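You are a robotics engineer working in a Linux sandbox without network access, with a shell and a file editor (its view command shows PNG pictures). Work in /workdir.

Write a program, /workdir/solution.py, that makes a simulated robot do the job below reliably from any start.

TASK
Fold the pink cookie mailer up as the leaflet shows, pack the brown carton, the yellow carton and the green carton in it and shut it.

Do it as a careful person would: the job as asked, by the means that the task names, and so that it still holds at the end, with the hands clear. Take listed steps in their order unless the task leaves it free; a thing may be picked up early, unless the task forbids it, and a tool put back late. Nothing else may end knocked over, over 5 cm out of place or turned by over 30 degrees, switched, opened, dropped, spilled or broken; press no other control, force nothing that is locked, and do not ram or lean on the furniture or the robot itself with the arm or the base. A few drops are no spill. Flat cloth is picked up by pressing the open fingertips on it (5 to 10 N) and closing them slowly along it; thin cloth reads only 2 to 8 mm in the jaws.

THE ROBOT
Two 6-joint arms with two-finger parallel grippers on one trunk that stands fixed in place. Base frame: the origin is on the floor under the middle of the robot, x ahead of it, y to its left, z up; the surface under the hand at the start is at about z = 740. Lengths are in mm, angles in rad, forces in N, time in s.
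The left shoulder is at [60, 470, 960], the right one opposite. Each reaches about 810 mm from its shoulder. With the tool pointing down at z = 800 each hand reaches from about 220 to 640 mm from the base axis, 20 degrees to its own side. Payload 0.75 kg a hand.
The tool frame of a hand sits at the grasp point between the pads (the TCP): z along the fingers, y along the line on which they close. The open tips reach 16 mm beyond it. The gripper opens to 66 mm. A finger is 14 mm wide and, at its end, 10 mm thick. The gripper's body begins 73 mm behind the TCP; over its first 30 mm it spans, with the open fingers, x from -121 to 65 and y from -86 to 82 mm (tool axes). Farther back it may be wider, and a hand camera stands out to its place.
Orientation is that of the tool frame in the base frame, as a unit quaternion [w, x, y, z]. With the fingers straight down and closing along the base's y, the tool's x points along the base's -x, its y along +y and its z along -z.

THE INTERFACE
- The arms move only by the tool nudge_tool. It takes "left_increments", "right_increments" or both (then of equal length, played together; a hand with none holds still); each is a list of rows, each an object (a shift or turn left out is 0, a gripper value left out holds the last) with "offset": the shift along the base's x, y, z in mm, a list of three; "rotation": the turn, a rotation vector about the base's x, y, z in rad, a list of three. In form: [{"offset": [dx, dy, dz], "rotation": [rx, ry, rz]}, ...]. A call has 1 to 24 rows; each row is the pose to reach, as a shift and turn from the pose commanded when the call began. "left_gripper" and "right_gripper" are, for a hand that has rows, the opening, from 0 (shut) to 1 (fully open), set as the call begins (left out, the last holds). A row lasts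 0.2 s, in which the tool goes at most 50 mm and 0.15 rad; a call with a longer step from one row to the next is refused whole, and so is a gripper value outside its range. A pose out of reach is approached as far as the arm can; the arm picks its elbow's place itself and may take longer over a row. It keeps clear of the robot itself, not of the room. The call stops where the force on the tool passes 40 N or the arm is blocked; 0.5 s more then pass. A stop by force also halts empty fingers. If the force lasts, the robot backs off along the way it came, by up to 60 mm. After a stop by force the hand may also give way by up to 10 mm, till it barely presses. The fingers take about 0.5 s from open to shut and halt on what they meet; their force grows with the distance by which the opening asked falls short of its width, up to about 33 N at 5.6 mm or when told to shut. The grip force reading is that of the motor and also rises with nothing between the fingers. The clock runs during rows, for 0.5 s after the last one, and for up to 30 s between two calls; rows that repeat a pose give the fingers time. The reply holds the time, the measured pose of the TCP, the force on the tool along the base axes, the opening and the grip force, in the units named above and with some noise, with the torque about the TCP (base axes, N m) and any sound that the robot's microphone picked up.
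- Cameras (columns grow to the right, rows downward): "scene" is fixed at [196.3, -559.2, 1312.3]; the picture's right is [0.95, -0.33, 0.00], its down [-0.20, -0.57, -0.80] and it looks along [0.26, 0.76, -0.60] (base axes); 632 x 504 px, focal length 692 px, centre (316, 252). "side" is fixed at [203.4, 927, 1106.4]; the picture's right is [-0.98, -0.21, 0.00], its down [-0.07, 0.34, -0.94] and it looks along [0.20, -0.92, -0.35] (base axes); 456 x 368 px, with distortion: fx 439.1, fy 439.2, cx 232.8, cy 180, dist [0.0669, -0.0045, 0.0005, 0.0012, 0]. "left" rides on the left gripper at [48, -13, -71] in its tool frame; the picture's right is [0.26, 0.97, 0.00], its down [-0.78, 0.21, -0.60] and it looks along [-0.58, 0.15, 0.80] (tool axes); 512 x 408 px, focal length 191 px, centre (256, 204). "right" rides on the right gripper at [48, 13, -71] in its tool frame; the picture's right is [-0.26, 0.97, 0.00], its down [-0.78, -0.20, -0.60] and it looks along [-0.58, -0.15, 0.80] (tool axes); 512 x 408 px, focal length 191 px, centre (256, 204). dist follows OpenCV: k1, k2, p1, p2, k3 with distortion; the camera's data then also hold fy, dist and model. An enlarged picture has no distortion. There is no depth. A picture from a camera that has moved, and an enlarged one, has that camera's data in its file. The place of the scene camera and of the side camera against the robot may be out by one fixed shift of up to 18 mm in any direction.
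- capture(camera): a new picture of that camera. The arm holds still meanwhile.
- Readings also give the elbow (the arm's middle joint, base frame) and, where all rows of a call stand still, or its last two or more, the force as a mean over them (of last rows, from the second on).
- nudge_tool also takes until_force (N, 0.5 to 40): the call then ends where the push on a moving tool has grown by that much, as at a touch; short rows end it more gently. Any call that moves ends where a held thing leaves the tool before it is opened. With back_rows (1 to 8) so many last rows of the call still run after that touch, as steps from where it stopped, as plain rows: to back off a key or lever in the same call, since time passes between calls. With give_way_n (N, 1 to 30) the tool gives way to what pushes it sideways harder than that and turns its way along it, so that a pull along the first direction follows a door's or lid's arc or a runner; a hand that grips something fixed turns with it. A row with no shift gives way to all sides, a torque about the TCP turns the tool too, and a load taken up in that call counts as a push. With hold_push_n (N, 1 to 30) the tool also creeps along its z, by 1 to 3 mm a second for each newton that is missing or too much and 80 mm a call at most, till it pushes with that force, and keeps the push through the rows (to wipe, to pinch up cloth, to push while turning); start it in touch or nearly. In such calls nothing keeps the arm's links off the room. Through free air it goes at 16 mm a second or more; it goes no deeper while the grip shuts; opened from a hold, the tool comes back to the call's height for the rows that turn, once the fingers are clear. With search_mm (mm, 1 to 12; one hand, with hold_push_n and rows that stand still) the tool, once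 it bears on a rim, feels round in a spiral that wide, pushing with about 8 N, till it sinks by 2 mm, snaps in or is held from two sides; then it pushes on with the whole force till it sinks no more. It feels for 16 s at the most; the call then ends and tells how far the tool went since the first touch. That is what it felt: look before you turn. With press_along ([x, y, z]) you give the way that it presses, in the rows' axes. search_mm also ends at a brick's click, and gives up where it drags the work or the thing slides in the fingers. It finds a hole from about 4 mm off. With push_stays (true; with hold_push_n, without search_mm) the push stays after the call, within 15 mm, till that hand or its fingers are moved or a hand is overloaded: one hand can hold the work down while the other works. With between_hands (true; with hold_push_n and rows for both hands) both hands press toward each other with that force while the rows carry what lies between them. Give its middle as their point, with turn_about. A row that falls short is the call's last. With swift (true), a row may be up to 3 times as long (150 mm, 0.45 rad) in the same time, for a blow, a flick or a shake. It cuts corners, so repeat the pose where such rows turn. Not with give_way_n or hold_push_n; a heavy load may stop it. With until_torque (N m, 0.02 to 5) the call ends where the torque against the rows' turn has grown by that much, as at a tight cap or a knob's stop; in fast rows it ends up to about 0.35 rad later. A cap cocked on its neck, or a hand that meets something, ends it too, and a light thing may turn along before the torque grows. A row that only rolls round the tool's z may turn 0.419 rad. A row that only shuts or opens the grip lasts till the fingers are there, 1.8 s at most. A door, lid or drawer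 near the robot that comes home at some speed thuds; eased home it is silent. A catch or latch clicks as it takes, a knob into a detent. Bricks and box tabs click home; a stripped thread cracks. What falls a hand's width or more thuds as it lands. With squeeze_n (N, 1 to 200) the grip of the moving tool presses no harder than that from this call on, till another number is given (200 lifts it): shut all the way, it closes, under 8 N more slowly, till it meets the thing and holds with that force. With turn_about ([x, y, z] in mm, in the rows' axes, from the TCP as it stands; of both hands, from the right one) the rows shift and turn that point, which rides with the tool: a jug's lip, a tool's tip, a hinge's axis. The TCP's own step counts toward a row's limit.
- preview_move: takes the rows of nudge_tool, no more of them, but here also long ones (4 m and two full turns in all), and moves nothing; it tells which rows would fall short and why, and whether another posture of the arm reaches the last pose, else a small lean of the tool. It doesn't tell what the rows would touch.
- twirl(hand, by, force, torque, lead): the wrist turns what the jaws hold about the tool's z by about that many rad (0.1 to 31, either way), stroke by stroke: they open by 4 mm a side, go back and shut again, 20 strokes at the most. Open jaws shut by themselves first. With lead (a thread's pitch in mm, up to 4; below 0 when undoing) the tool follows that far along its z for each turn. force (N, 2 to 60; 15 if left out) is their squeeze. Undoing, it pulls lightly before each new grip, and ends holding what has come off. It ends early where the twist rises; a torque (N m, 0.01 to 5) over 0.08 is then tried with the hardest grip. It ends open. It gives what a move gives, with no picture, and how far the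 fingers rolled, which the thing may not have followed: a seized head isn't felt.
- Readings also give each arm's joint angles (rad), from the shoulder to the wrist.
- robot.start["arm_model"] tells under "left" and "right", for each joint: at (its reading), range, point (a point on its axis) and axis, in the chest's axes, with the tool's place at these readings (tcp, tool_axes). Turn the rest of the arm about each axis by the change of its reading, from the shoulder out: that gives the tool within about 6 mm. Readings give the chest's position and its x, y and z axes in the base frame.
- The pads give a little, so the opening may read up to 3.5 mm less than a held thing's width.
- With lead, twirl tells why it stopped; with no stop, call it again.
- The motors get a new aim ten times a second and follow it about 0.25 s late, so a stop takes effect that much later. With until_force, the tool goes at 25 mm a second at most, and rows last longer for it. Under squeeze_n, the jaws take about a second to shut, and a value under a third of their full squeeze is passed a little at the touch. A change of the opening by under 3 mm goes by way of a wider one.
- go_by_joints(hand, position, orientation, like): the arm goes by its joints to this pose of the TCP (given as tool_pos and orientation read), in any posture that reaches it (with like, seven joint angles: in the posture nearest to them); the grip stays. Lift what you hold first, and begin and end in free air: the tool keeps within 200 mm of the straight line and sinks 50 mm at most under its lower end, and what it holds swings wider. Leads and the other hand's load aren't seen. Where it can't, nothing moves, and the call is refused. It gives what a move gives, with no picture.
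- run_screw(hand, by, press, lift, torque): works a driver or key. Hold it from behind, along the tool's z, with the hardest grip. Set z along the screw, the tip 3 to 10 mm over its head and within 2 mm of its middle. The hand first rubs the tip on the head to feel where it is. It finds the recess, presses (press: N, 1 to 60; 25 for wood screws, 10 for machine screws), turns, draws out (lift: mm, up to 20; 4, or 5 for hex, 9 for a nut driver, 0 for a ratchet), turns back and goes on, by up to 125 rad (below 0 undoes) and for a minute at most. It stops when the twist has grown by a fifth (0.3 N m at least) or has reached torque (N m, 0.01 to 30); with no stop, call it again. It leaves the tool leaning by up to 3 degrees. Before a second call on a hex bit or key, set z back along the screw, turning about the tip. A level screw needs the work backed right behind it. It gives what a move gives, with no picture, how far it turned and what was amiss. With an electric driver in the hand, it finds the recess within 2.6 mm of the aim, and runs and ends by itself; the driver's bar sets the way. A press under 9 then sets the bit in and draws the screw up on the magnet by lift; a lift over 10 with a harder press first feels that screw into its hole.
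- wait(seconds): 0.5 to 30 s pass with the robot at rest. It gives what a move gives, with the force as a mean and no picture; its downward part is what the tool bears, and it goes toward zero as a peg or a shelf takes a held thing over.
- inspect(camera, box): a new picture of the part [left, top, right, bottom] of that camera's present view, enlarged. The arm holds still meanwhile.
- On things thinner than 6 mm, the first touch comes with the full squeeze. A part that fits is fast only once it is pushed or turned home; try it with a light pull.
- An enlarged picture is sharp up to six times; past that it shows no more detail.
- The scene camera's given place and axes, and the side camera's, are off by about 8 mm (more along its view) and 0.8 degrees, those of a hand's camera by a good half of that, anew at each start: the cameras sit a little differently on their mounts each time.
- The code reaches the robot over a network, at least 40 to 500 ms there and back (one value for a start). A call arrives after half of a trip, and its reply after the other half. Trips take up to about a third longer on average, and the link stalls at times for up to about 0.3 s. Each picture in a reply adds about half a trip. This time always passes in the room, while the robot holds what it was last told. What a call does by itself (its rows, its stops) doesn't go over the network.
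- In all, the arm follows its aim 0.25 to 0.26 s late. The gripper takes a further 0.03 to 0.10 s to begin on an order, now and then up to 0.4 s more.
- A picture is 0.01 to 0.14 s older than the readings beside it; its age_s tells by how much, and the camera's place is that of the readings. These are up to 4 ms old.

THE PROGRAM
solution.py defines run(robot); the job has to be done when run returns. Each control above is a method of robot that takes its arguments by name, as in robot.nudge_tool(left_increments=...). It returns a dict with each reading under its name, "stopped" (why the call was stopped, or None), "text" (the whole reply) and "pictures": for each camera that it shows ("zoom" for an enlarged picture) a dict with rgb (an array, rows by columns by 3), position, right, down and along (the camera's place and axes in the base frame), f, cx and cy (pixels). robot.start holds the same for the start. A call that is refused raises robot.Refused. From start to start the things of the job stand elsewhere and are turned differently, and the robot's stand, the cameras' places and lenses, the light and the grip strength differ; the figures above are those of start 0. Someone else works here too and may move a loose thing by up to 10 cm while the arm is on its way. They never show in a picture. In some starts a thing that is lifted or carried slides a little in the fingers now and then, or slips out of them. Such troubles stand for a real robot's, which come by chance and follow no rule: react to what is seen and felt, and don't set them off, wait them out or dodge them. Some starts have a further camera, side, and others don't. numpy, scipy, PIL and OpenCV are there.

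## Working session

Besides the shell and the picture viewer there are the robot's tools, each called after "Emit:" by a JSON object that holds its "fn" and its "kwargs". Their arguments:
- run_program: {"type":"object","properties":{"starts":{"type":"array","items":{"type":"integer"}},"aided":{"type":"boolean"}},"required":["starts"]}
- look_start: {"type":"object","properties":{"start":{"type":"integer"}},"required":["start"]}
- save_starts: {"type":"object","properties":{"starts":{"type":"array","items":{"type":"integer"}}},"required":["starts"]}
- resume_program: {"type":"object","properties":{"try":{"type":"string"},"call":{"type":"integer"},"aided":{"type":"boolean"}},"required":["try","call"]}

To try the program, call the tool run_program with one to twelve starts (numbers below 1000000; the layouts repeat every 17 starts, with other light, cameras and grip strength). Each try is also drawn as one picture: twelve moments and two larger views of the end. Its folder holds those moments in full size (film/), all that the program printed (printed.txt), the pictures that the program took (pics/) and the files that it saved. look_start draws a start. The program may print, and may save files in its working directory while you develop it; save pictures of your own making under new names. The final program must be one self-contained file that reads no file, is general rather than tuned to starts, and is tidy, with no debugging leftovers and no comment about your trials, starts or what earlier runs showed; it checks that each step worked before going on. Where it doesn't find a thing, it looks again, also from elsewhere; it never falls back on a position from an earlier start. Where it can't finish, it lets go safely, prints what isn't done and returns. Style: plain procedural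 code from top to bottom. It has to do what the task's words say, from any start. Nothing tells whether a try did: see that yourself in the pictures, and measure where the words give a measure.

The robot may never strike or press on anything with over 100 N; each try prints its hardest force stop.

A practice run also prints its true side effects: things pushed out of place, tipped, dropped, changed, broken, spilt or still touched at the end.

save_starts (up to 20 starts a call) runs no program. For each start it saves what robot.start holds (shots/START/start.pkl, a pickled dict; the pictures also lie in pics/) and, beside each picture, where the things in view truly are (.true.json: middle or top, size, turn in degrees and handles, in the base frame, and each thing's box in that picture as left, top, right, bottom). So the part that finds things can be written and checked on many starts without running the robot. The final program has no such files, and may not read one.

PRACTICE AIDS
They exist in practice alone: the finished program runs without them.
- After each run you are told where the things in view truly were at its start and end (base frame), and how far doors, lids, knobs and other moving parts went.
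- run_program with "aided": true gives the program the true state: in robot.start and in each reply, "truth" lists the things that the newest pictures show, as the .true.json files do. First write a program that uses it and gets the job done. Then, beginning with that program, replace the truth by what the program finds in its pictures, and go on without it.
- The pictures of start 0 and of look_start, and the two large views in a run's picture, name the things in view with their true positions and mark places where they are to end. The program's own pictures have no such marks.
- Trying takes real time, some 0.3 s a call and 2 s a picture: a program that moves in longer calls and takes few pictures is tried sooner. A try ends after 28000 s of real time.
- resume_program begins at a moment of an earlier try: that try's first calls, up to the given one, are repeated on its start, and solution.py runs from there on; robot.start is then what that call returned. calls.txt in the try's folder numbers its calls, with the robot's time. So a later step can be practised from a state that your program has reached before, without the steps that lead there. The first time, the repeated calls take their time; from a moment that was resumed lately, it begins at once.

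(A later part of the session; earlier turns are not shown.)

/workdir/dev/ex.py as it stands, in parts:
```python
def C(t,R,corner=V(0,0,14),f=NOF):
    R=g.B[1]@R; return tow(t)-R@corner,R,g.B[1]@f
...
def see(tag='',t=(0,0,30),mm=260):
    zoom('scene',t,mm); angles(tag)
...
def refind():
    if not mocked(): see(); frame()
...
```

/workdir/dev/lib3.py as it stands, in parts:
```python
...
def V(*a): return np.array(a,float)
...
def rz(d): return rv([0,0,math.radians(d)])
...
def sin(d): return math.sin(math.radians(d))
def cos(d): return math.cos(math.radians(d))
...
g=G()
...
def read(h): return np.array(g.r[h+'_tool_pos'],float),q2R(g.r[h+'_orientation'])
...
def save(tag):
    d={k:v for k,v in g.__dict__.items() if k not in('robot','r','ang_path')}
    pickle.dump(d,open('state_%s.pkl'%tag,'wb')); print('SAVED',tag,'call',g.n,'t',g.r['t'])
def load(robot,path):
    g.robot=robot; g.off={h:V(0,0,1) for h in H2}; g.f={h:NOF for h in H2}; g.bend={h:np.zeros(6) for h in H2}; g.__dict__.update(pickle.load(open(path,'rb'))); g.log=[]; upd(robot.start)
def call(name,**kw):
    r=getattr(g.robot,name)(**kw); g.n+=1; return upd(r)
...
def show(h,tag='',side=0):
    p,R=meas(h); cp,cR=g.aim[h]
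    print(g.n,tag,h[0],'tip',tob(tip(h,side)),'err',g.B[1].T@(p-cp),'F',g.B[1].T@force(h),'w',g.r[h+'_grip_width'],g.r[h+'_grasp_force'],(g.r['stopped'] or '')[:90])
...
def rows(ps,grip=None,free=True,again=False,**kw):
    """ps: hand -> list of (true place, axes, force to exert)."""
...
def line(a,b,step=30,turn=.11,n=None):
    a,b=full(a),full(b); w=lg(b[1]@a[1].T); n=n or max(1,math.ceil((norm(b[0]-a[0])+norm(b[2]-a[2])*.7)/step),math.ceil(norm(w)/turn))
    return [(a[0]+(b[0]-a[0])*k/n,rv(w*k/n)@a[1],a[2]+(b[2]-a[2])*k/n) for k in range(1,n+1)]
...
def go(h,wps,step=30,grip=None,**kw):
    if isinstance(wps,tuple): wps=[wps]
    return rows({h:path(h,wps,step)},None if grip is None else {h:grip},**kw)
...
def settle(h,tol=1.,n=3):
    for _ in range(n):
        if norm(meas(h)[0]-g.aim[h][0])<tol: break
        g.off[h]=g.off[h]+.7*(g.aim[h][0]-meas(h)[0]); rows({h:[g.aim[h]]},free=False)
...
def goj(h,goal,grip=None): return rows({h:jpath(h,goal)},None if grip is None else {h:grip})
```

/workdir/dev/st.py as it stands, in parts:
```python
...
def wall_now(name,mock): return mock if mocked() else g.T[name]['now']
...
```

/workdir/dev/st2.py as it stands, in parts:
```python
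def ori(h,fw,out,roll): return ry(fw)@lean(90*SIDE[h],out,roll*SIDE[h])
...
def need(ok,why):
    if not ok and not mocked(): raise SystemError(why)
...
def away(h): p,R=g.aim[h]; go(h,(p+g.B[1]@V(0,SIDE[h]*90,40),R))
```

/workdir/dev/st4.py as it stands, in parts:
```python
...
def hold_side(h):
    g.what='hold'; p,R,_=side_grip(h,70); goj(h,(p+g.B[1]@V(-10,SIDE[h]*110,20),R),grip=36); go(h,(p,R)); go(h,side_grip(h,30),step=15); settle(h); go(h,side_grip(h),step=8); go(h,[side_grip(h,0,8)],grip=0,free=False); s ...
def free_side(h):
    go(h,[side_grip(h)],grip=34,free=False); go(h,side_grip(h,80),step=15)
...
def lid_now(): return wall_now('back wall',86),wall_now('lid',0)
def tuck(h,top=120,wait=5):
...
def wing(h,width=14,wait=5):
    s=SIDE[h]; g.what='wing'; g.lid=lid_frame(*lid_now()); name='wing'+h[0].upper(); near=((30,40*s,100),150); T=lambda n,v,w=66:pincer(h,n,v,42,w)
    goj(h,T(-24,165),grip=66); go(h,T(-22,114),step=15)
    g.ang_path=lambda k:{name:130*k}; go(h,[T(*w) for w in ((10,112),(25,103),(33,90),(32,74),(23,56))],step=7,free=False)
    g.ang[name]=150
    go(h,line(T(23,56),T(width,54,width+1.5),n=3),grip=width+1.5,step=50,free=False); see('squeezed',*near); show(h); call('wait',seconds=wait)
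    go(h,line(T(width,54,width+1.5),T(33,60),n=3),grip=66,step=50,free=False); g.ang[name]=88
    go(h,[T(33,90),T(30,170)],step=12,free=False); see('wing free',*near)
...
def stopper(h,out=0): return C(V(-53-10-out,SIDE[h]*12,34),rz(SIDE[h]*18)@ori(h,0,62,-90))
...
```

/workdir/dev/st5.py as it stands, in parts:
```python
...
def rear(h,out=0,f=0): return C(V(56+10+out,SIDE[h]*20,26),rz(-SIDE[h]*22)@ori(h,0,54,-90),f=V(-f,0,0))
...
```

```bash
cd /workdir/dev; cat st.py st2.py st3.py coll.py mock.py vt.sh mk.sh
```

```text
def world(R): return g.B[1].T@R
def slide(x,y,yaw,press=13):
    g.what='drag'; p0,a0=g.B[0],yaw_of(g.B[1]); p1=V(x,y,p0[2])
    def spot(h,t,k): return p0+(p1-p0)*k+rz(a0+(yaw-a0)*k)@t
    def cost(h,t): return sum(max(0,280-p[0])*3+max(0,math.hypot(p[0]-60,p[1]-470*SIDE[h])-610)*2+max(0,p[0]-450)*.3 for p in (spot(h,t,k) for k in (0,.5,1)))-abs(t[1])*.1
    T={h:min((V(u,SIDE[h]*v,3.3) for u,v in ((25,180),(25,125),(78,112),(160,105),(80,60),(150,60))),key=lambda t:cost(h,t)) for h in H2}; print(T)
    R={h:lean(90*SIDE[h],18,0) for h in H2}
    def W(k,dz,f=None): return {h:(spot(h,T[h],k)+Z*dz-R[h]@low(R[h]),R[h],NOF if f is None else f[h]) for h in H2}
    def play(seq,step,**kw): both({h:[w[h] for w in seq] for h in H2},step,**kw)
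    down={h:-Z*press for h in H2}; pull={}
    for h in H2: d=spot(h,T[h],1)-spot(h,T[h],0); pull[h]=down[h]+d/max(norm(d),10)*.4*press
    goj2(W(0,70),{h:0 for h in H2}); play([W(0,8)],12); play([W(0,0),W(0,0,down)],3,free=False)
    grab={h:meas(h)[0]-W(0,0)[h][0] for h in H2}; play([W(k,0,pull) for k in np.linspace(0,1,6)],9,free=False); E=W(1,0,pull)
    for _ in range(3):
        miss={h:(W(1,0)[h][0]+grab[h]-meas(h)[0])*V(1,1,0) for h in H2}; print('miss',miss,force('left'),force('right'))
        if max(norm(m) for m in miss.values())<3: break
        E={h:(E[h][0]+miss[h],*E[h][1:]) for h in H2}; play([E],5,free=False)
    g.B=(p1,rz(yaw)); play([W(1,0,down),W(1,0),W(1,10)],5,free=False); play([W(1,90)],30)
def wall_now(name,mock): return mock if mocked() else g.T[name]['now']
def front_up():
    h='left'; v=68; g.what='front'; R=ry(-3)@lean(90,28,-90); c=V(low(R)[0],-33,14)
    def pad(u,z,fu=0,fz=0): return C(V(u,v,z),R,c,V(fu,0,fz))
    goj(h,pad(-120,60),grip=66)
    hold('right',V(18,-20,0),world(lean(-90,33,90)),22)
    for k in range(8):
        refind(); b0=wall_now('front wall',(0,9,25,65)[min(k,3)])
        if b0>55: break
        e=-51.4-57.4*cos(b0); gap=min(57.4*sin(b0),18); z0=57.4*sin(b0)-gap
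        go(h,pad(e-8,z0+7),step=7); go(h,pad(e-7,z0+3),step=2); settle(h)
        if b0<6:
            go(h,[pad(e-7,1),pad(e-7,1,0,-5)],step=2,free=False)
            held(h,[pad(e,1,3,-6),pad(e+1,1,8,-8),pad(e+1,1,8,-20)],4,22); print('push',at(h,c),g.B[1].T@force(h))
            W=[pad(e+1,1,11,0)]+[pad(-51.4-56*cos(b),1+56*sin(b),11*cos(b)+2*sin(b),3*cos(b)-11*sin(b)) for b in (5,10,20,30,40)]; top=40
        else:
            top=115 if b0>14 else 68
            def z(b): return max(.5,57.4*sin(b)-gap) if b<=70 else np.interp(b,[70,95],[54-gap,36])
            W=[pad(e-3,z(b0))]+[pad(-51.4-(57.4*cos(b) if b<90 else z(b)/math.tan(math.radians(b))),z(b),np.interp(b,[b0,b0+8,60,90,115],[4,7,7,7,9])) for b in np.linspace(b0,top,14)]
        held(h,W,6,22); print('lifted',at(h,c),g.B[1].T@force(h),g.B[1].T@force('right')); see('',(-50,0,30),150)
        a=at(h,c); held(h,[pad(a[0]-15,min(a[2],38)),pad(-118 if top<90 else -95,min(a[2],38))],10,22)
    g.ang={'front':65}; p,R=g.aim[h]; go(h,(p+Z*50,R)); unhold('right',90); refind()
def reared(theta,pitch,v=62,s=27,push=0,turn=0):
    G=ry(pitch); Q=ry(theta)
    return C(V(51.4,0,1.35)+Q@V(-102.8,0,0)+G@V(0,v,s),G@lean(90,25,-90),f=Q@V(push,0,turn))
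def carry(h,pose,x,y,yaw):
    p0,a0=g.B[0],yaw_of(g.B[1]); W=[]
    for k in np.linspace(0,1,5)[1:]: g.B=(p0+(V(x,y,p0[2])-p0)*k,rz(a0+(yaw-a0)*k)); W.append(pose())
    go(h,W,step=12,free=False)
def back_up():
    h,o='left','right'; g.what='back'; p,R,_=reared(0,0)
    goj(h,(p+Z*45+g.B[1]@V(-9,0,0),R),grip=66); go(h,(p+g.B[1]@V(-9,0,0),R),step=10); settle(h); go(h,[(p+g.B[1]@V(-9,0,0),R)],grip=0,free=False); show(h,'pinched'); g.ang={'front':90}
    go(h,reared(0,0),free=False); carry(h,lambda:reared(0,0),298,135,-16); see('turned')
    hold(o,V(96,-72,0),ry(16)@lean(-90,20,0),20); save('held')
    pitch=lambda b:np.interp(b,[0,90,127],[0,10,27])
    b0=0
    for a in (30,60,90):
        held(h,[reared(b,pitch(b),push=np.interp(b,[0,70,90],[2,3,12]),turn=min(3.5,b/12)) for b in np.linspace(b0,a,6)[1:]],8,20,0); b0=a; see('rear %d'%a,(50,0,60),200); show(h)
    unhold(o,20); go(o,C(V(130,-200,120),lean(-90,15,0))); see('alone',(50,0,60),200); save('alone')
    for a in (110,126):
        go(h,[reared(b,pitch(b),push=np.interp(b,[90,126],[12,6]),turn=4) for b in np.linspace(b0,a,5)[1:]],step=8,free=False); b0=a; see('rear %d'%a,(50,0,60),200); show(h)
    call('wait',seconds=30); see('waited',(50,0,60),200)
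    for a in (80,40,0):
        go(h,[reared(b,pitch(b),push=np.interp(b,[60,90,110,126],[0,6,8,6])) for b in np.linspace(b0,a,7)[1:]],step=12,free=False); b0=a; see('down %d'%a,(50,0,60),200)
    g.ang={'front':90,'back':78}; carry(h,lambda:reared(0,0),350,100,0); save('moved')
    go(h,[reared(0,k)[:2]+(-Z*4,) for k in (10,20,28)],step=8,free=False); see('front over'); call('wait',seconds=30)
    go(h,[reared(0,k) for k in (15,0,-10)],step=8,free=False); go(h,[reared(0,-10)],grip=50,free=False); p,R=g.aim[h]; go(h,(p-R[:,2]*70,R)); refind()
def ori(h,fw,out,roll): return ry(fw)@lean(90*SIDE[h],out,roll*SIDE[h])
def table_at(x,xs,rows_): return [np.interp(x,xs,c) for c in zip(*rows_)]
def unpinch(h,back=0):
    if back: go(h,[reared(0,0)],step=8,free=False)
    go(h,[g.aim[h]],grip=50,free=False); p,R=g.aim[h]; go(h,(p-R[:,2]*60,R))
def need(ok,why):
    if not ok and not mocked(): raise SystemError(why)
def gripped(h): return 1.2<g.r[h+'_grip_width']<4.5
def front_up2():
    h,o='right','left'; v=-55; g.what='front'; R=rz(8)@ori(h,-4,33,-90); c=V(low(R)[0],33*np.sign(-R[0,1]),14)
    def pad(u,z,fu=0,fz=0): return C(V(u,v,z),R,c,V(fu,0,fz))
    goj(h,pad(-120,70),grip=66)
    hold(o,V(33,12,0),ori(o,20,24,90),16)
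    for k in range(7):
        refind(); b0=wall_now('front wall',(0,65)[min(k,1)])
        if b0>52: break
        e=-51.4-57.4*cos(b0); gap=min(57.4*sin(b0),14); z0=57.4*sin(b0)-gap
        go(h,pad(e-7,z0+7),step=7); go(h,pad(e-6,z0+3),step=2); settle(h)
        if b0<5:
            go(h,[pad(e-6,1),pad(e-6,1,0,-5)],step=2,free=False)
            held(h,[pad(e,1,3,-6),pad(e+1,1,8,-8),pad(e+1,1,8,-20)],4,16)
        else: held(h,[pad(e-3,z0+2),pad(e+1,z0+2,7,-2)],4,16)
        gap=max(gap-2,0)
        def edge(b): return pad(-51.4-56.4*cos(b),57.4*sin(b)-gap,np.interp(b,[0,30,65],[9,7,4]),np.interp(b,[0,20,65],[1,2,-2]))
        held(h,[edge(b) for b in np.linspace(b0,65,14)],6,16); print('lifted',at(h,c))
        held(h,[pad(-66,46-gap/2,4,-3),pad(-55,38,6,-2),pad(-37,35,8,-3)],6,16); see('',(-50,0,30),150)
        g.ang={'front':65}; held(h,[pad(-60,38),pad(-100,38),pad(-116,36)],12,16)
    need(b0>52,'front wall'); g.ang={'front':90}
    g.grip=27; p,R,_=reared(0,0); held(h,[(p+g.B[1]@V(-15,0,0),R),(p+g.B[1]@V(28,0,0),R)],8,16); go(h,(p,R,-Z*2),step=9,grip=0,free=False); show(h,'pinched')
    need(gripped(h),'pinch'); unhold(o,80); goj(o,(V(350,330,900),ori(o,0,0,0))); seat(h); refind()
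def seat(h):
    p,R=g.aim[h]; go(h,[(p,R,-Z*6)],free=False); g.grip=tob(tip(h))[2]-1.35; print('grip',g.grip)
def reared(theta,pitch,v=-62,push=0,turn=0):
    G=ry(pitch); Q=ry(theta)
    return C(V(51.4,0,1.35)+Q@V(-102.8,0,0)+G@V(0,v,g.grip),G@ori('right',0,22,-90),f=Q@V(push,0,turn))
def back_up2(top=132):
    h,o='right','left'; g.what='back'
    go(h,reared(0,0),free=False); carry(h,lambda:reared(0,0),320,70,0); go(h,reared(0,14),free=False); carry(h,lambda:reared(0,14),286,30,-14); see('turned')
    hold(o,V(96,72,0),ori(o,14,25,0),18)
    pitch=lambda b:np.interp(b,[0,90,135],[14,15,38])
    held(h,[reared(b,pitch(b),push=np.interp(b,[0,70,90],[2,3,12]),turn=min(3.5,b/12)) for b in np.linspace(0,90,16)[1:]],8,18,0); see('rear 90',(50,0,60),200); show(h)
    unhold(o,20); go(o,C(V(130,220,120),ori(o,0,15,0)))
    go(h,[reared(b,pitch(b),push=np.interp(b,[90,132],[12,7]),turn=4.5) for b in np.linspace(90,top,8)[1:]],step=8,free=False); show(h)
    call('wait',seconds=30); see('waited',(50,0,60),200)
    go(h,[reared(b,pitch(b),push=np.interp(b,[60,90,110,132],[0,6,8,7])) for b in np.linspace(top,50,12)[1:]],step=12,free=False)
    carry(h,lambda:reared(45,10),340,25,-7); go(h,[reared(b,b/5) for b in (35,20,10,0)],step=12,free=False)
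    g.ang={'front':90,'back':68}; carry(h,lambda:reared(0,0),375,20,0)
    go(h,[reared(0,k)[:2]+(-Z*4,) for k in (10,20,28)],step=8,free=False); see('front over'); go(h,[reared(0,15)],step=8,free=False)
def front_over(h,top=158,b0=55):
    """the other hand holds the side panel"""
    s=SIDE[h]; g.what='over'; c=V(0,0,14); Rf=lambda b:ori(h,np.interp(b,[70,top],[0,-8]),10,-165)
    def pad(b,r,f=0): return C(V(-51.4-r*cos(b)-8*sin(b)**2,s*30,1.3+r*sin(b)-2*cos(b)),Rf(b),c,V(sin(b),0,cos(b))*f)
    goj(h,C(V(-115,s*30,85),Rf(0),c),grip=0); go(h,C(V(-113,s*30,22),Rf(0),c),step=12)
    g.ang_path=lambda k:{'front':50+(top-50)*k}
    held(h,[pad(b,np.interp(b,[40,70,110,top],[45,36,42,46]),max(0,b-60)/90*7) for b in np.linspace(35,top,16)],8,18); see('over',(-30,0,30),160); show(h); call('wait',seconds=30)
    g.ang_path=lambda k:{'front':top+(88-top)*k}
    held(h,[pad(b,48,max(0,b-85)/65*7) for b in np.linspace(top,70,6)],12,18); p,R=g.aim[h]; go(h,(p+Z*60,R)); see('front',(-30,0,30),160)
def ear(h,k,wall=88,over=145,wait=5):
    """k=-1 front, +1 back"""
    s=SIDE[h]; g.what='ear'; name=('fear' if k<0 else 'bear')+h[0].upper(); c=V(0,0,14); W=[]
    for b in np.linspace(-35,over,13):
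        w=wall if k<0 else wall+np.interp(b,[0,40,90,145],[0,6,0,-12]); up=V(k*cos(w),0,sin(w)); n=V(-k*sin(w),0,cos(w))
        e=V(0,s,0)*cos(b)+n*sin(b); m=n*cos(b)-V(0,s,0)*sin(b)
        R=ori(h,0,20,-165) if k<0 else ori(h,np.interp(b,[0,60],[10,-5]),50,-70)
        W.append(C(V(k*51.4,s*90,1.3)+up*(20 if k<0 else np.interp(b,[0,50],[30,17]))+e*np.interp(b,[25,60],[35,31])-m*11,R,c,m*np.clip(b/50,0,3)))
    p,R,_=W[0]; goj(h,(p+g.B[1]@V(0,s*60,70),R),grip=0); go(h,[(p+g.B[1]@V(0,s*40,12),R),W[0]],step=15)
    g.ang_path=lambda t:{name:max(0,-35+(over+35)*t)}
    go(h,W,step=9,free=False); see('ear in',(0,60*s,30),150); show(h); call('wait',seconds=wait)
    g.ang[name]=75; p,R,_=W[6]
    go(h,[w[:2] for w in W[-2:5:-2]]+[(p+g.B[1]@V(0,s*45,25),R),(p+g.B[1]@V(0,s*70,70),R)],step=14,free=False); see('ear out',(0,60*s,30),150)
def pinch_front2(h):
    g.what='pinch'; s=SIDE[h]; p,R,_=C(V(-53,s*getattr(g,'pv',55),getattr(g,'pz',28)),ori(h,0,getattr(g,'pl',20),90)); goj(h,(p-R[:,2]*60,R),grip=50); go(h,(p,R),step=12); settle(h); go(h,[(p,R,-Z*2)],grip=0,free=False); show(h,'pinched'); need(gripped(h),'pinch')
def away(h): p,R=g.aim[h]; go(h,(p+g.B[1]@V(0,SIDE[h]*90,40),R))
def grasped(h,wall=90):
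    Q=ry(wall-90); return C(V(-51.4,0,1.35)+Q@V(0,SIDE[h]*getattr(g,'pv',55),g.grip),Q@ori(h,0,getattr(g,'pl',20),90))
def TS(h,vv,z,t=0,fz=0,fw=0,u=2): return C(V(u,SIDE[h]*vv,z),ori(h,fw,t,-(180-2*min(t,45))),f=-Z*fz)
def side_wall2(h,pivot=213,tilt=10,fw=0):
    s=SIDE[h]; o=OTHER[h]; g.what='side'; S=h[0].upper(); near=((0,60*s,40),130)
    def T(vv,z,t=0,fz=0): return TS(h,vv,z,t,fz,fw*(1-t/45),2+fw*.7*(1-t/45)*min(z,60)/60)
    def roll(k): return tilted(lambda:grasped(o),s*k,-s*pivot)
    def A(b,r,t): return T(93+r*cos(b),1+r*sin(b),t)
    goj(h,T(265,90,45),grip=0)
    go(o,[roll(k) for k in np.linspace(0,tilt,4)],step=10,free=False); see('tilted')
    go(h,[T(240,35,45),T(192,30,45)],step=15)
    rows({h:line(T(192,30,45),A(22,90,45),n=8),o:[roll(k) for k in np.linspace(tilt,0,9)[1:]]},free=False); see('down')
    g.ang_path=lambda k:{'outer'+S:min(90,25+80*k)}
    go(h,[A(*w) for w in ((40,88,45),(55,88,45),(70,88,30),(85,88,12),(95,86,0))],step=8,free=False); see('swept',*near)
    need(g.T[h+' outer wall']['now']>72,'outer wall'); g.ang['top'+S]=80
    go(h,line(T(86,87),T(112,87),n=3),grip=52,step=50,free=False); see('open',*near)
    go(h,[T(95,86),T(82,76),T(74,60)],step=8,free=False); see('roll',*near)
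    g.ang['inner'+S]=80
    go(h,[T(74,18)],step=8,free=False); see('down',*near); show(h); save('rolled'+S)
def cornered(h,w,out=0,fz=0):
    Q=ry(90-w); R=Q@ori(h,0,55,-90); return C(V(51.4,0,1.35)+Q@V(-23,SIDE[h]*80,22)-R[:,2]*out,R,f=-Z*fz)
def corner(h,w):
    g.what='corner'; goj(h,cornered(h,w,70),grip=66); go(h,cornered(h,w,25),step=15); settle(h); go(h,cornered(h,w),step=8); see('at corner')
    go(h,[cornered(h,w)],grip=0,squeeze_n=20,free=False); show(h,'corner')
    g.ang_path=lambda k:{'back':w+(88-w)*k}
    go(h,[cornered(h,b,0,2) for b in np.linspace(w,92,6)],step=6,free=False); see('upright'); show(h)
def side_click(h,fw=-12):
    s=SIDE[h]; S=h[0].upper(); near=((0,60*s,40),130); g.ang['inner'+S]=100
    def T(vv,z,fz=0): return TS(h,vv,z,0,fz,fw,0)
    def step(w,*t,**kw): r=go(h,T(*t),grip=w,step=3,free=False,**kw); see('%d %s'%(w,t),*near); show(h); return 'click' in r['text']
    step(36,80,20); step(22,85,23); step(0,89,26); go(h,T(89,26,17),step=3,free=False)
    for n in (15,12,9):
        if step(0,89,26,17,squeeze_n=n): break
    go(h,[T(89,24)],grip=40,squeeze_n=200,free=False); see('let go',*near); go(h,TS(h,89,85,0,0,fw,-10))
def top_press(h,fw=-12):
    g.what='top'
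    def T(z,fz=0): return TS(h,88,z,0,fz,fw,-3)
    go(h,T(80),grip=0); go(h,T(66),step=5)
    for f in (12,22): go(h,[T(62),T(62,f)],step=4,free=False); see('top %d'%f,(0,60*SIDE[h],40),130); show(h)
    go(h,[T(63),T(100)],step=10,free=False)
def hand_boxes(h,w):
    B=[]
    for s in (1,-1):
        for z0,z1,x0,x1,t in ((0,14,-9,8,9.7),(-15,0,-15,11,13),(-32,-15,-22,15,19),(-57,-32,-30,27,27),(-73,-57,-22,20,27)):
            B.append(('tip' if z1==14 else 'finger',(x0,min(s*w/2,s*(w/2+t)),z0),(x1,max(s*w/2,s*(w/2+t)),z1)))
    y=-13*SIDE[h]
    return B+[('rail',(-24,-82,-97),(20,82,-73)),('plate',(-42,-82,-101),(32,82,-95)),('cam',(20,y-13,-93),(65,y+13,-68)),('d405',(-121,-23,-138),(-68,23,-93)),('mount',(-70,-20,-136),(-40,20,-112)),('body',(-44,-24,-132),(16,24,-86)),('wrist',(-32,-32,-235),(32,32,-130))]
def box_points(lo,hi,step=9):
    ax=[np.linspace(a,b,max(2,math.ceil((b-a)/step)+1)) for a,b in zip(lo,hi)]; X=np.stack(np.meshgrid(*ax),-1).reshape(-1,3)
    return X[((X==lo)|(X==hi)).sum(1)>=2]
_HP={}
def hand_points(h,w):
    k=(h,round(w))
    if k not in _HP:
        B=hand_boxes(h,w); X=[box_points(np.array(b[1],float),np.array(b[2],float)) for b in B]; _HP[k]=(np.vstack(X),np.concatenate([[b[0]]*len(x) for b,x in zip(B,X)]))
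    return _HP[k]
def to_boxes(X,B):
    lo=np.array([b[1] for b in B]); hi=np.array([b[2] for b in B]); d=np.maximum(lo-X[:,None],X[:,None]-hi)
    return np.linalg.norm(np.maximum(d,0),axis=2)+np.minimum(d.max(2),0)
_PP={}
for n_,p_ in PANELS.items():
    poly_=np.array(p_[3],np.float32); lo_,hi_=poly_.min(0),poly_.max(0)
    pts_=[(u,v) for u in np.arange(lo_[0]+3,hi_[0],6) for v in np.arange(lo_[1]+3,hi_[1],6) if cv2.pointPolygonTest(poly_,(float(u),float(v)),False)>0]
    pts_+=[tuple(x) for a,b in zip(poly_,np.roll(poly_,-1,0)) for x in np.linspace(a,b,max(2,int(norm(a-b)/4)))]
    _PP[n_]=np.c_[np.array(pts_),np.full(len(pts_),1.2)]
def clearance(pose,w,ang,only=None):
    """pose: hand -> (p,R). Returns {pair: distance}"""
    out={}; F=panel_frames(ang); W={}
    for h in pose:
        X,N=hand_points(h,w[h]); W[h]=X@pose[h][1].T+pose[h][0]
    for h in pose:
        if only and h not in only: continue
        X,N=hand_points(h,w[h]); p,R=pose[h]; B=hand_boxes(h,w[h]); o=OTHER[h]; m=N!='tip'
        i=W[h][m][:,2].argmin()
        if N[m][i]!='finger' or W[h][m][i,2]<741: out[h[0]+':'+N[m][i]+'-table']=W[h][m][i,2]-742.5
        d=to_boxes(W[h],[('',(-200,-560,775),(187,560,848))])[:,0]; out[h[0]+':'+N[d.argmin()]+'-stand']=d.min()
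        d=(getattr(g,'leaf',600)+(W[h][:,2]-740)*.25-W[h][:,0]); out[h[0]+':'+N[d.argmin()]+'-leaflet']=d.min()
        if o in pose:
            for a,b in ((h,o),(o,h)):
                Bb=hand_boxes(b,w[b]); d=to_boxes((W[a]-pose[b][0])@pose[b][1],Bb); i,j=np.unravel_index(d.argmin(),d.shape); nm={a:hand_points(a,w[a])[1][i],b:Bb[j][0]}
                k='l:%s-r:%s'%(nm['left'],nm['right']); out[k]=min(out.get(k,99),d.min())
        for n,X in _PP.items():
            d=to_boxes((tow(X@F[n][0].T+F[n][1])-p)@R,B).min(0)-1.2
            for j in np.where(d<6)[0]:
                if abs(F[n][0][2,2])>.999 and F[n][1][2]<1 and B[j][0] in('tip','finger'): continue
                k=h[0]+':'+B[j][0]+'-'+n; out[k]=min(out.get(k,99),d[j])
    return out
def vet(ps):
    n=max(len(v) for v in ps.values()); worst={}; ang=getattr(g,'ang',{}); A=getattr(g,'ang_path',None); g.ang_path=None
    for i in sorted(set(np.linspace(0,n-1,min(n,14)).round().astype(int))):
        pose={h:(ps[h][min(i,len(ps[h])-1)][:2] if h in ps else g.aim[h]) for h in H2}
        for k,d in clearance(pose,g.w,ang|(A((i+1)/n) if A else {}),ps).items():
            if d<(12 if '-r:' in k or 'stand' in k or 'leaflet' in k else 6 if 'table' in k else 3) and d<worst.get(k,(99,))[0]: worst[k]=(d,i)
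    if A: g.ang=ang|A(1)
    if worst: print('   VET',g.n,getattr(g,'what',''),' '.join('%s %.0f@%d/%d'%(k,d,i,n) for k,(d,i) in worst.items()))
    for h,v in ps.items():
        q=g.q[h]; rg=g.range[h]
        for i,w in enumerate(v):
            q2=tik(h,w[0],w[1],q)
            if norm(tfk(h,q2)[0]-w[0])>.5 or (q2<rg[:,0]+.05).any() or (q2>rg[:,1]-.05).any() or q2[2]<.2 or np.abs(q2-q).max()>.35 or q2[4]<.4: print('   REACH',g.n,getattr(g,'what',''),h,i,n,np.round(q2,2).tolist()); break
            q=q2
_rows=rows
def rows(ps,grip=None,*a,**kw):
    if grip: g.w.update(grip)
    if getattr(g,'mock',0): vet(ps)
    return _rows(ps,grip,*a,**kw)
"""Runs solution.py on an ideal kinematic robot: only for vetting paths."""
import sys,pickle,numpy as np
ns={}; exec(compile(open('/workdir/solution.py').read(),'solution.py','exec'),ns); g=ns['g']; g.mock=1
from scipy.spatial.transform import Rotation as Rot
class R:
    Refused=Exception
    def __init__(s): s.start=pickle.load(open('/workdir/shots/12/start.pkl','rb')); s.t=0
    def reply(s):
        r=dict(s.start); r['text']=''; r['t']=s.t
        for h in ns['H2']:
            q=ns['tik'](h,*g.aim[h],g.q[h]); p,M=ns['fk'](h,q); x,y,z,w=Rot.from_matrix(M).as_quat()
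            r[h+'_tool_pos']=p; r[h+'_orientation']=[w,x,y,z]; r[h+'_joint angles']=np.insert(q,2,0); r[h+'_grip_width']=g.w[h]
        return r
    def nudge_tool(s,**k): s.t+=.9+.2*len(k.get('left_increments') or k['right_increments']); return s.reply()
    def inspect(s,**k): s.t+=.4; return s.reply()
    capture=wait=go_by_joints=inspect
import os; os.chdir('/tmp'); r=R()
ld=ns['load']
def load(robot,path): ld(robot,path); g.mock=1; ns['upd'](robot.reply())
ns['load']=load; ns['show']=ns['angles']=lambda *a,**k:None
ns['main'](r); print('mock time %.0f s, calls %d'%(r.t,g.n))
#!/bin/bash
cd /workdir/dev; ./mk.sh lib3.py model.py vis1.py cal2.py coll.py ex.py st.py st2.py st3.py st4.py st5.py $EXTRA e.py; python3 mock.py 2>&1 | grep -E 'VET|REACH|mock|Err|line' | sed -E "s/ [lr]:(tip|finger)-(${1:-inner|outer|top|front|fear|bear})[LR]? -?[0-9]+@[0-9/]+//g" | grep -E ':|REACH|mock|line'
#!/bin/bash
cd /workdir/dev; cat "$@" > /workdir/solution.py; python3 chk.py
```

```bash
cd /workdir/dev; cat >> st5.py <<'EOF'
def tipc(R,d): return V(7*np.sign(d@R[:,0]),9.7*np.sign(d@R[:,1]),14)
def lid_down(h):
    s=SIDE[h]; o=OTHER[h]; g.what='lid_down'; w,l=lid_now(); near=((10,0,70),170); e0=180-w-l; R=rz(-s*22)@ori(h,0,54,-90); c=tipc(R,V(-1,0,-1))
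    def T(e,out=0):
        n=V(sin(e),0,cos(e)); H=V(51.4+58*cos(np.interp(e,[60,e0],[90,w])),0,59.3)
        return C(H+V(-cos(e),0,sin(e))*78+n*(1.35+out),R,c,-n*np.interp(e,[30,e0],[2,0])*(out==0))
    p,Q,_=stopper(o,8); goj(o,(p+g.B[1]@V(0,-s*110,70),Q),grip=0); go(o,(p,Q)); go(o,stopper(o),step=8)
    p,Q,_=T(e0,14); goj(h,(p+g.B[1]@V(0,s*120,40),Q),grip=0); go(h,(p,Q),step=25)
    g.ang_path=lambda k:{'lid':max(0,180-w-(e0+(33-e0)*k))}
    go(h,[T(b) for b in np.linspace(e0,33,9)],step=7,free=False); see('e 33',*near); show(h)
    g.ang['lid']=36; go(h,[T(45),T(60),T(80,14)],step=12,free=False); refind()
def tuck_in(h,a=32):
    s=SIDE[h]; o=OTHER[h]; g.what='tuck_in'; near=((10,0,70),170); w,l=wall_now('back wall',85),wall_now('lid',36); t0=wall_now('tuck flap',55); e0=180-w-l
    R=rz(s*20)@ori(h,0,55,-90); c=tipc(R,V(1,0,-1))
    def T(e,t,out=0):
        m=V(-sin(t-e),0,cos(t-e)); X=V(56.5,0,59.3)+V(-cos(e),0,sin(e))*99.4+V(-cos(t-e),0,-sin(t-e))*a
        return C(X+m*(1.35+out),R,c,-m*min(max(0,t-t0),.42*t)*4.4/a)
    p,Q,_=rear(o,25); go(o,[(p+Z*70,Q),(p,Q)]); go(o,rear(o,0),step=8)
    p,Q,_=stopper(h,45); go(h,[(p+Z*5,Q),(p+Z*125+g.B[1]@V(-8,0,0),Q),T(e0,t0,18)]); settle(h); last=T(e0,t0); go(h,last,step=6,free=False); see('touch',*near)
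    for e,t in ((e0-5,t0+20),(46,92),(41,108),(31,108),(22,106)):
        g.ang.update(tuck=t,lid=180-w-e); W=T(e,t)
        rows({h:line(last,W,6),o:[rear(o,0,max(0,t-60)/9)]},free=False); last=W; see('e %d t %d'%(e,t),*near); show(h); show(o)
    g.ang.update(tuck=95); p=last[0]; go(h,[(p+g.B[1]@V(-12,0,2),last[1]),(p+g.B[1]@V(-35,0,15),last[1])],step=6,free=False); see('released',*near)
    p,Q,_=rear(o,12); go(o,[(p,Q),(p+g.B[1]@V(0,-s*120,70),Q)]); refind(); save('in')
def press_lid(h):
    s=SIDE[h]; g.what='press'; near=((10,0,70),170); R=rz(s*20)@ori(h,0,55,-90); c=tipc(R,V(1,0,-1))
    T=lambda u,z,f=0:C(V(u,0,z),R,c,-Z*f)
    go(h,[T(-70,125),T(-18,112)]); g.ang.update(lid=95,tuck=88)
    for z,f in ((75,3),(60,4),(58,9)): go(h,T(-24,z,f),step=5,free=False); see('z %d'%z,*near); show(h)
    for z in (68,100): go(h,T(-24,z),step=5,free=False); see('up %d'%z,*near)
    away(h); call('wait',seconds=30); see('end',*near)
EOF
cat > e.py <<'EOF'
def main(robot):
    load(robot,'/workdir/runs/089_start12/state_sideR.pkl'); g.leaf=600; refind(); need(g.T['right wall top']['now']>75,'replay'); g.only=('lid','tuck','back wall','front wall')
    g.ang.update(front=90,back=86,fearL=90,fearR=90,bearL=90,bearR=90,topL=90,topR=90,innerL=90,innerR=90,outerL=90,outerR=90); A=globals()['angles']; S=globals()['show']; globals()['angles']=globals()['show']=lambda *a,**k:None
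    hold_side('right'); refind(); tuck('left',100,.5); g.ang['tuck']=58; refind(); wing('left',9,.5)
    free_side('right'); away('right'); refind(); hold_side('left'); refind(); wing('right',9,.5); free_side('left'); away('left'); globals().update(angles=A,show=S); refind(); save('wingR'); lid_down('left'); save('low'); tuck_in('right'); press_lid('right')
EOF
./vt.sh 'wing|outer|inner|top'
```

```text
   VET 301 hold r:tip-fearR -2@0/1 r:finger-fearR -2@0/1
   VET 304 tuck l:tip-tuck -1@0/1 l:finger-tuck -1@0/1
   VET 305 tuck l:tip-tuck -6@7/16 l:finger-tuck -7@6/16
   VET 308 tuck l:tip-lid -2@0/8 l:finger-lid -5@0/8 l:tip-tuck -5@3/8 l:finger-tuck -7@3/8
   VET 309 tuck l:tip-tuck -4@0/1 l:finger-tuck -4@0/1
   VET 310 tuck l:tip-tuck -4@0/5
   VET 315 wing l:tip-lid -1@0/3 l:finger-lid -1@0/3
   VET 330 hold l:tip-fearL -2@0/1 l:finger-fearL -2@0/1
   VET 336 wing r:tip-lid -1@0/3 r:finger-lid -1@0/3
  File "/workdir/dev/mock.py", line 21, in <module>
    ns['main'](r); print('mock time %.0f s, calls %d'%(r.t,g.n))
  File "solution.py", line 908, in main
  File "solution.py", line 879, in lid_down
  File "solution.py", line 190, in goj
  File "solution.py", line 187, in jpath
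    if q is None: raise SystemError('out of reach %s %s'%(h,goal[0]))
SystemError: out of reach right [ 300.7 -114.3  852.3]
```

```bash
cd /workdir/dev; sed -i "s/lid_down('left'); save('low'); tuck_in('right'); press_lid('right')/lid_down('right'); save('low'); tuck_in('left'); press_lid('left')/" e.py; ./vt.sh 'wing|outer|inner|top' | tail -n +10
```

```text
   VET 346 lid_down l:plate-stand 9@4/5
   VET 347 lid_down l:tip-front 1@0/1 l:finger-front -3@0/1
   VET 351 lid_down r:tip-lid -1@18/19
   VET 353 lid_down r:finger-lid -13@0/8 r:tip-lid -6@2/8 r:cam-lid -1@0/8 r:finger-tuck -12@0/8 r:cam-tuck 2@0/8 r:cam-wingR -0@0/8 r:tip-tuck 2@2/8
   VET 355 tuck_in r:finger-back -3@3/4 r:finger-lid -3@3/4 r:tip-back 1@3/4
   VET 356 tuck_in l:plate-stand -28@1/10
   REACH 356 tuck_in left 8 10 [0.96, 0.25, 2.11, 2.11, 0.36, -2.24]
   VET 357 tuck_in l:tip-tuck 2@3/4
   REACH 357 tuck_in left 0 4 [0.92, 0.3, 2.0, 1.78, 0.32, -1.92]
   VET 359 tuck_in r:tip-back 1@0/4 r:finger-back -3@0/4 r:finger-lid -3@0/4 l:tip-tuck 2@3/4
   REACH 359 tuck_in left 0 4 [0.93, 0.34, 2.02, 1.96, 0.34, -2.1]
   VET 361 tuck_in r:tip-back 1@0/4 r:finger-back -3@0/4 r:finger-lid -3@0/4 l:tip-tuck 2@3/4
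   REACH 361 tuck_in left 0 4 [0.94, 0.37, 2.04, 2.14, 0.36, -2.29]
   VET 363 tuck_in r:tip-back 1@0/3 r:finger-back -3@0/3 r:finger-lid -3@0/3 l:tip-tuck 0@2/3 l:finger-tuck 3@2/3
   VET 365 tuck_in l:tip-lid 2@0/3 l:finger-lid 1@0/3 l:tip-tuck -1@0/3 l:finger-tuck 0@0/3 r:tip-back 1@0/3 r:finger-back -3@0/3 r:finger-lid -3@0/3
   VET 367 tuck_in l:tip-lid 0@0/3 l:finger-lid -2@1/3 l:tip-tuck -2@0/3 l:finger-tuck -2@1/3 r:tip-back 1@0/3 r:finger-back -3@0/3 r:finger-lid -3@0/3
   VET 369 tuck_in l:finger-lid 2@0/8 l:tip-tuck -1@0/8 l:finger-tuck 1@0/8 l:plate-stand 12@5/8
   REACH 372 press left 1 4 [1.02, 0.32, 2.13, 2.4, 0.35, -2.49]
   REACH 373 press left 0 8 [0.91, 0.44, 2.01, 2.15, 0.4, -2.32]
   VET 375 press l:tip-lid 0@3/4 l:tip-tuck 2@3/4
   VET 377 press l:tip-lid -1@1/2 l:tip-tuck 0@1/2
   VET 379 press l:tip-lid 1@0/4 l:tip-tuck 2@0/4
mock time 164 s, calls 386
```

```bash
cd /workdir/dev; python3 - <<'EOF'
s=open('st5.py').read()
s=s.replace("R=rz(s*20)@ori(h,0,55,-90); c=tipc(R,V(1,0,-1))","R=rz(s*22)@ori(h,0,63,-90); c=tipc(R,V(1,0,-1))")
s=s.replace("p,Q,_=stopper(h,45); go(h,[(p+Z*5,Q),(p+Z*125+g.B[1]@V(-8,0,0),Q),T(e0,t0,18)])","p,Q,_=stopper(h,8); go(h,[(p+Z*5,Q),(p+Z*50,Q),(p+Z*140+g.B[1]@V(-8,0,0),Q),T(e0,t0,18)])")
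s=s.replace("(p+g.B[1]@V(-35,0,15),last[1])","(p+g.B[1]@V(-25,0,20),last[1])")
open('st5.py','w').write(s)
EOF
./vt.sh 'wing|outer|inner|top|tuck|lid|back' | tail -n +3
```

```text
   VET 346 lid_down l:plate-stand 9@4/5
   VET 347 lid_down l:tip-front 1@0/1 l:finger-front -3@0/1
   VET 353 lid_down r:cam-lid -1@0/8 r:cam-tuck 2@0/8 r:cam-wingR -0@0/8
   VET 356 tuck_in l:plate-stand 9@1/9
   VET 369 tuck_in l:plate-stand 5@5/7
   VET 377 press l:finger-front 1@1/2
mock time 164 s, calls 386
```

Emit:
{"fn": "resume_program", "kwargs": {"try": "089_start12", "call": 297, "aided": true}}

```text
start 12: the program ran to its end; ended at 897 s after 108 calls; force stops 0; side effects: none; picture: runs/099_start12/film.png
truly, at the start (base frame, mm): pink cookie mailer middle [359.0, 110.0, 741.0], turned -81.0 degrees; brown carton middle [499.0, -126.0, 754.0], turned -180.0 degrees; pink cookie mailer inside top [363.0, 111.0, 743.0], turned -81.0 degrees; yellow carton middle [381.0, -163.0, 754.0], turned 39.0 degrees; green carton middle [273.0, -218.0, 754.0], turned 24.0 degrees; orange star disc middle [368.0, -436.0, 760.0], turned -90.0 degrees; blue clover disc middle [448.0, -436.0, 760.0], turned -90.0 degrees; pink cookie mailer right inner wall middle [386.0, -74.0, 741.0], turned to -0.0 degrees (shut 90.0, open 0.0); wooden disc rest middle [368.0, -436.0, 749.0], turned -90.0 degrees; yellow flower disc middle [288.0, -436.0, 760.0], turned -90.0 degrees; pink cookie mailer right wall top middle [382.0, -43.0, 741.0], turned to -0.0 degrees (shut 90.0, open 0.0); pink cookie mailer front wall middle [279.0, 99.0, 741.0], turned to 0.0 degrees (shut 90.0, open 0.0); red press knob middle [543.0, -436.0, 754.0], turned -90.0 degrees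; pink cookie mailer left front ear middle [264.0, 210.0, 741.0], turned to -0.0 degrees (shut 90.0, open 0.0); pink cookie mailer right outer wall middle [377.0, -11.0, 741.0], turned to -0.0 degrees (shut 90.0, open 0.0); pink cookie mailer right front ear middle [297.0, -12.0, 741.0], turned to -0.0 degrees (shut 90.0, open 0.0)
truly, at the end (base frame, mm): pink cookie mailer middle [424.0, 10.0, 741.0], turned -101.0 degrees; brown carton middle [490.0, -86.0, 754.0], turned -173.0 degrees; pink cookie mailer inside top [428.0, 9.0, 743.0], turned -101.0 degrees; yellow carton middle [498.0, -194.0, 754.0], turned 6.0 degrees; green carton middle [269.0, -226.0, 754.0], turned 31.0 degrees; pink cookie mailer right lid wing middle [407.0, -69.0, 818.0], turned to 94.5 degrees (shut 90.0, open 0.0); pink cookie mailer right wall top middle [406.0, -79.0, 800.0], turned to 90.4 degrees (shut 90.0, open 0.0); pink cookie mailer right outer wall middle [406.0, -82.0, 771.0], turned to 89.5 degrees (shut 90.0, open 0.0); pink cookie mailer right inner wall middle [407.0, -75.0, 771.0], turned to 88.8 degrees (shut 90.0, open 0.0); pink cookie mailer tuck flap middle [377.0, 19.0, 862.0], turned to 53.4 degrees (shut 90.0, open 0.0); pink cookie mailer left lid wing middle [439.0, 89.0, 818.0], turned to 93.0 degrees (shut 90.0, open 0.0); pink cookie mailer left wall top middle [442.0, 98.0, 800.0], turned to 90.1 degrees (shut 90.0, open 0.0); pink cookie mailer lid middle [437.0, 7.0, 833.0], turned to 46.0 degrees (shut 90.0, open 0.0); pink cookie mailer left inner wall middle [441.0, 95.0, 771.0], turned to 89.2 degrees (shut 90.0, open 0.0); pink cookie mailer left outer wall middle [442.0, 102.0, 771.0], turned to 89.5 degrees (shut 90.0, open 0.0); pink cookie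 mailer back wall middle [474.0, 0.0, 771.0], turned to 91.3 degrees (shut 90.0, open 0.0)
truly, parts that move: pink cookie mailer right inner wall turns from 90 (shut) to 0 (open) degrees: -0 at the start, -0 to 89.5 on the way, 88.8 at the end; pink cookie mailer right wall top turns from 90 (shut) to 0 (open) degrees: -0 at the start, -0 to 91.8 on the way, 90.4 at the end; pink cookie mailer front wall turns from 90 (shut) to 0 (open) degrees: 0 at the start, 0 to 90.9 on the way, 90.9 at the end; pink cookie mailer left front ear turns from 90 (shut) to 0 (open) degrees: -0 at the start, -0 to 89.8 on the way, 89.4 at the end; pink cookie mailer right outer wall turns from 90 (shut) to 0 (open) degrees: -0 at the start, -0 to 90.3 on the way, 89.5 at the end; pink cookie mailer right front ear turns from 90 (shut) to 0 (open) degrees: -0 at the start, -0 to -0 on the way, -0 at the end; pink cookie mailer right lid wing turns from 90 (shut) to 0 (open) degrees: 0.8 at the start, -9.6 to 167.8 on the way, 94.5 at the end; pink cookie mailer left wall top turns from 90 (shut) to 0 (open) degrees: 94.7 at the start, 90.1 to 94.7 on the way, 90.1 at the end
rlw=95 tf=53 [381.0, 21.0, 744.0] -5.0 3
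367  r tip [ -6.2  10.5 111. ] err [-0.7  3.   2.5] F [2.3 2.2 3.1] w 0.0 24.8 
369  ANG bw=91 fw=91 llw=93 lid=26 rlw=95 tf=53 [376.0, 22.0, 741.0] -7.0 0
SAVED low call 369 t 821.2
377 touch ANG bw=91 fw=91 llw=93 lid=26 rlw=95 tf=53 [376.0, 22.0, 741.0] -7.0 0
379 e 57 t 72 ANG bw=91 fw=91 llw=93 lid=39 rlw=95 tf=54 [375.0, 22.0, 741.0] -7.0 0
379  l tip [-34.4  -5.7 142. ] err [ 1.6  0.8 -0.2] F [1.4 0.  3.2] w 0.1 25.6 
379  r tip [ 62.5 -18.   25.6] err [-3.7  2.  -0.2] F [ 2.3  3.5 -2.7] w 0.0 25.3 
381 e 46 t 92 ANG bw=91 fw=91 llw=93 lid=55 rlw=95 tf=67 [378.0, 20.0, 742.0] -9.0 0
381  l tip [-43.6  -6.6 118.2] err [ 0.3 -0.   3.4] F [-6.3  2.   7.9] w 0.1 25.7 
381  r tip [ 62.4 -18.   26. ] err [-3.8  2.   0.1] F [7.6 1.  1.1] w 0.0 24.3 
383 e 41 t 108 ANG bw=91 fw=91 llw=93 lid=62 rlw=95 tf=80 [383.0, 17.0, 742.0] -11.0 1
383  l tip [-41.   -7.4 105.7] err [-0.6 -0.8  4. ] F [-16.6   8.3   9.6] w 0.1 25.3 
383  r tip [ 67.  -20.8  27. ] err [ 0.7 -0.9  1.1] F [ 9.6 -2.2  3.3] w 0.0 24.6 
385 e 31 t 108 ANG bw=91 fw=91 llw=93 lid=72 rlw=95 tf=81 [385.0, 17.0, 742.0] -12.0 1
385  l tip [-45.7  -6.5  87.7] err [-0.3  0.   2.1] F [-10.6   2.6   5.6] w 0.1 25.8 
385  r tip [ 68.  -21.6  26.9] err [ 1.7 -1.6  1. ] F [10.  -3.2  4.8] w 0.0 24.5 
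387 e 22 t 106 ANG bw=91 fw=91 llw=93 lid=81 rlw=95 tf=76 [386.0, 17.0, 741.0] -12.0 0
387  l tip [-48.2  -5.6  71.7] err [0.3 1.  0.8] F [-11.    4.1   5.8] w 0.1 25.8 
387  r tip [ 69.  -22.2  26.9] err [ 2.7 -2.2  1. ] F [ 9.7 -1.9  4. ] w 0.0 24.3 
389 released ANG bw=91 fw=91 llw=93 lid=68 rlw=95 tf=56 [370.0, 19.0, 741.0] -12.0 0
391  ANG bw=91? fw=91 llw=93 lid=68 rlw=95 tf=56 [370.0, 19.0, 741.0] -12.0 0
SAVED in call 391 t 849.2
394 z 75 ANG bw=91? fw=91 llw=93 lid=71 rlw=94 tf=56 [414.0, 11.0, 742.0] -11.0 0
394  l tip [-33.4  -5.8  79.4] err [-1.4  0.8 -1.6] F [ 0.6 -1.5  2.8] w 0.1 25.8 
396 z 60 ANG bw=91? fw=91 llw=93 lid=77 rlw=94 tf=56 [415.0, 10.0, 741.0] -11.0 0
396  l tip [-34.5  -7.   63.2] err [-2.4 -0.5 -2.8] F [-3.   0.1  3.3] w 0.1 25.9 
398 z 58 ANG bw=91? fw=91 llw=93 lid=79 rlw=94 tf=56 [417.0, 10.0, 742.0] -11.0 0
398  l tip [-37.5  -3.7  53.6] err [ -5.3   2.7 -10.1] F [ 0.5 -0.6  2.4] w 0.1 25.8 
400 up 68 ANG bw=91? fw=91 llw=93 lid=69 rlw=94 tf=56 [421.0, 8.0, 741.0] -10.0 0
402 up 100 ANG bw=91? fw=91 llw=93 lid=53 rlw=94 tf=56 [422.0, 7.0, 741.0] -10.0 0
405 end ANG bw=91? fw=91? llw=93 lid=46 rlw=94 tf=53 [424.0, 10.0, 741.0] -11.0 0
```

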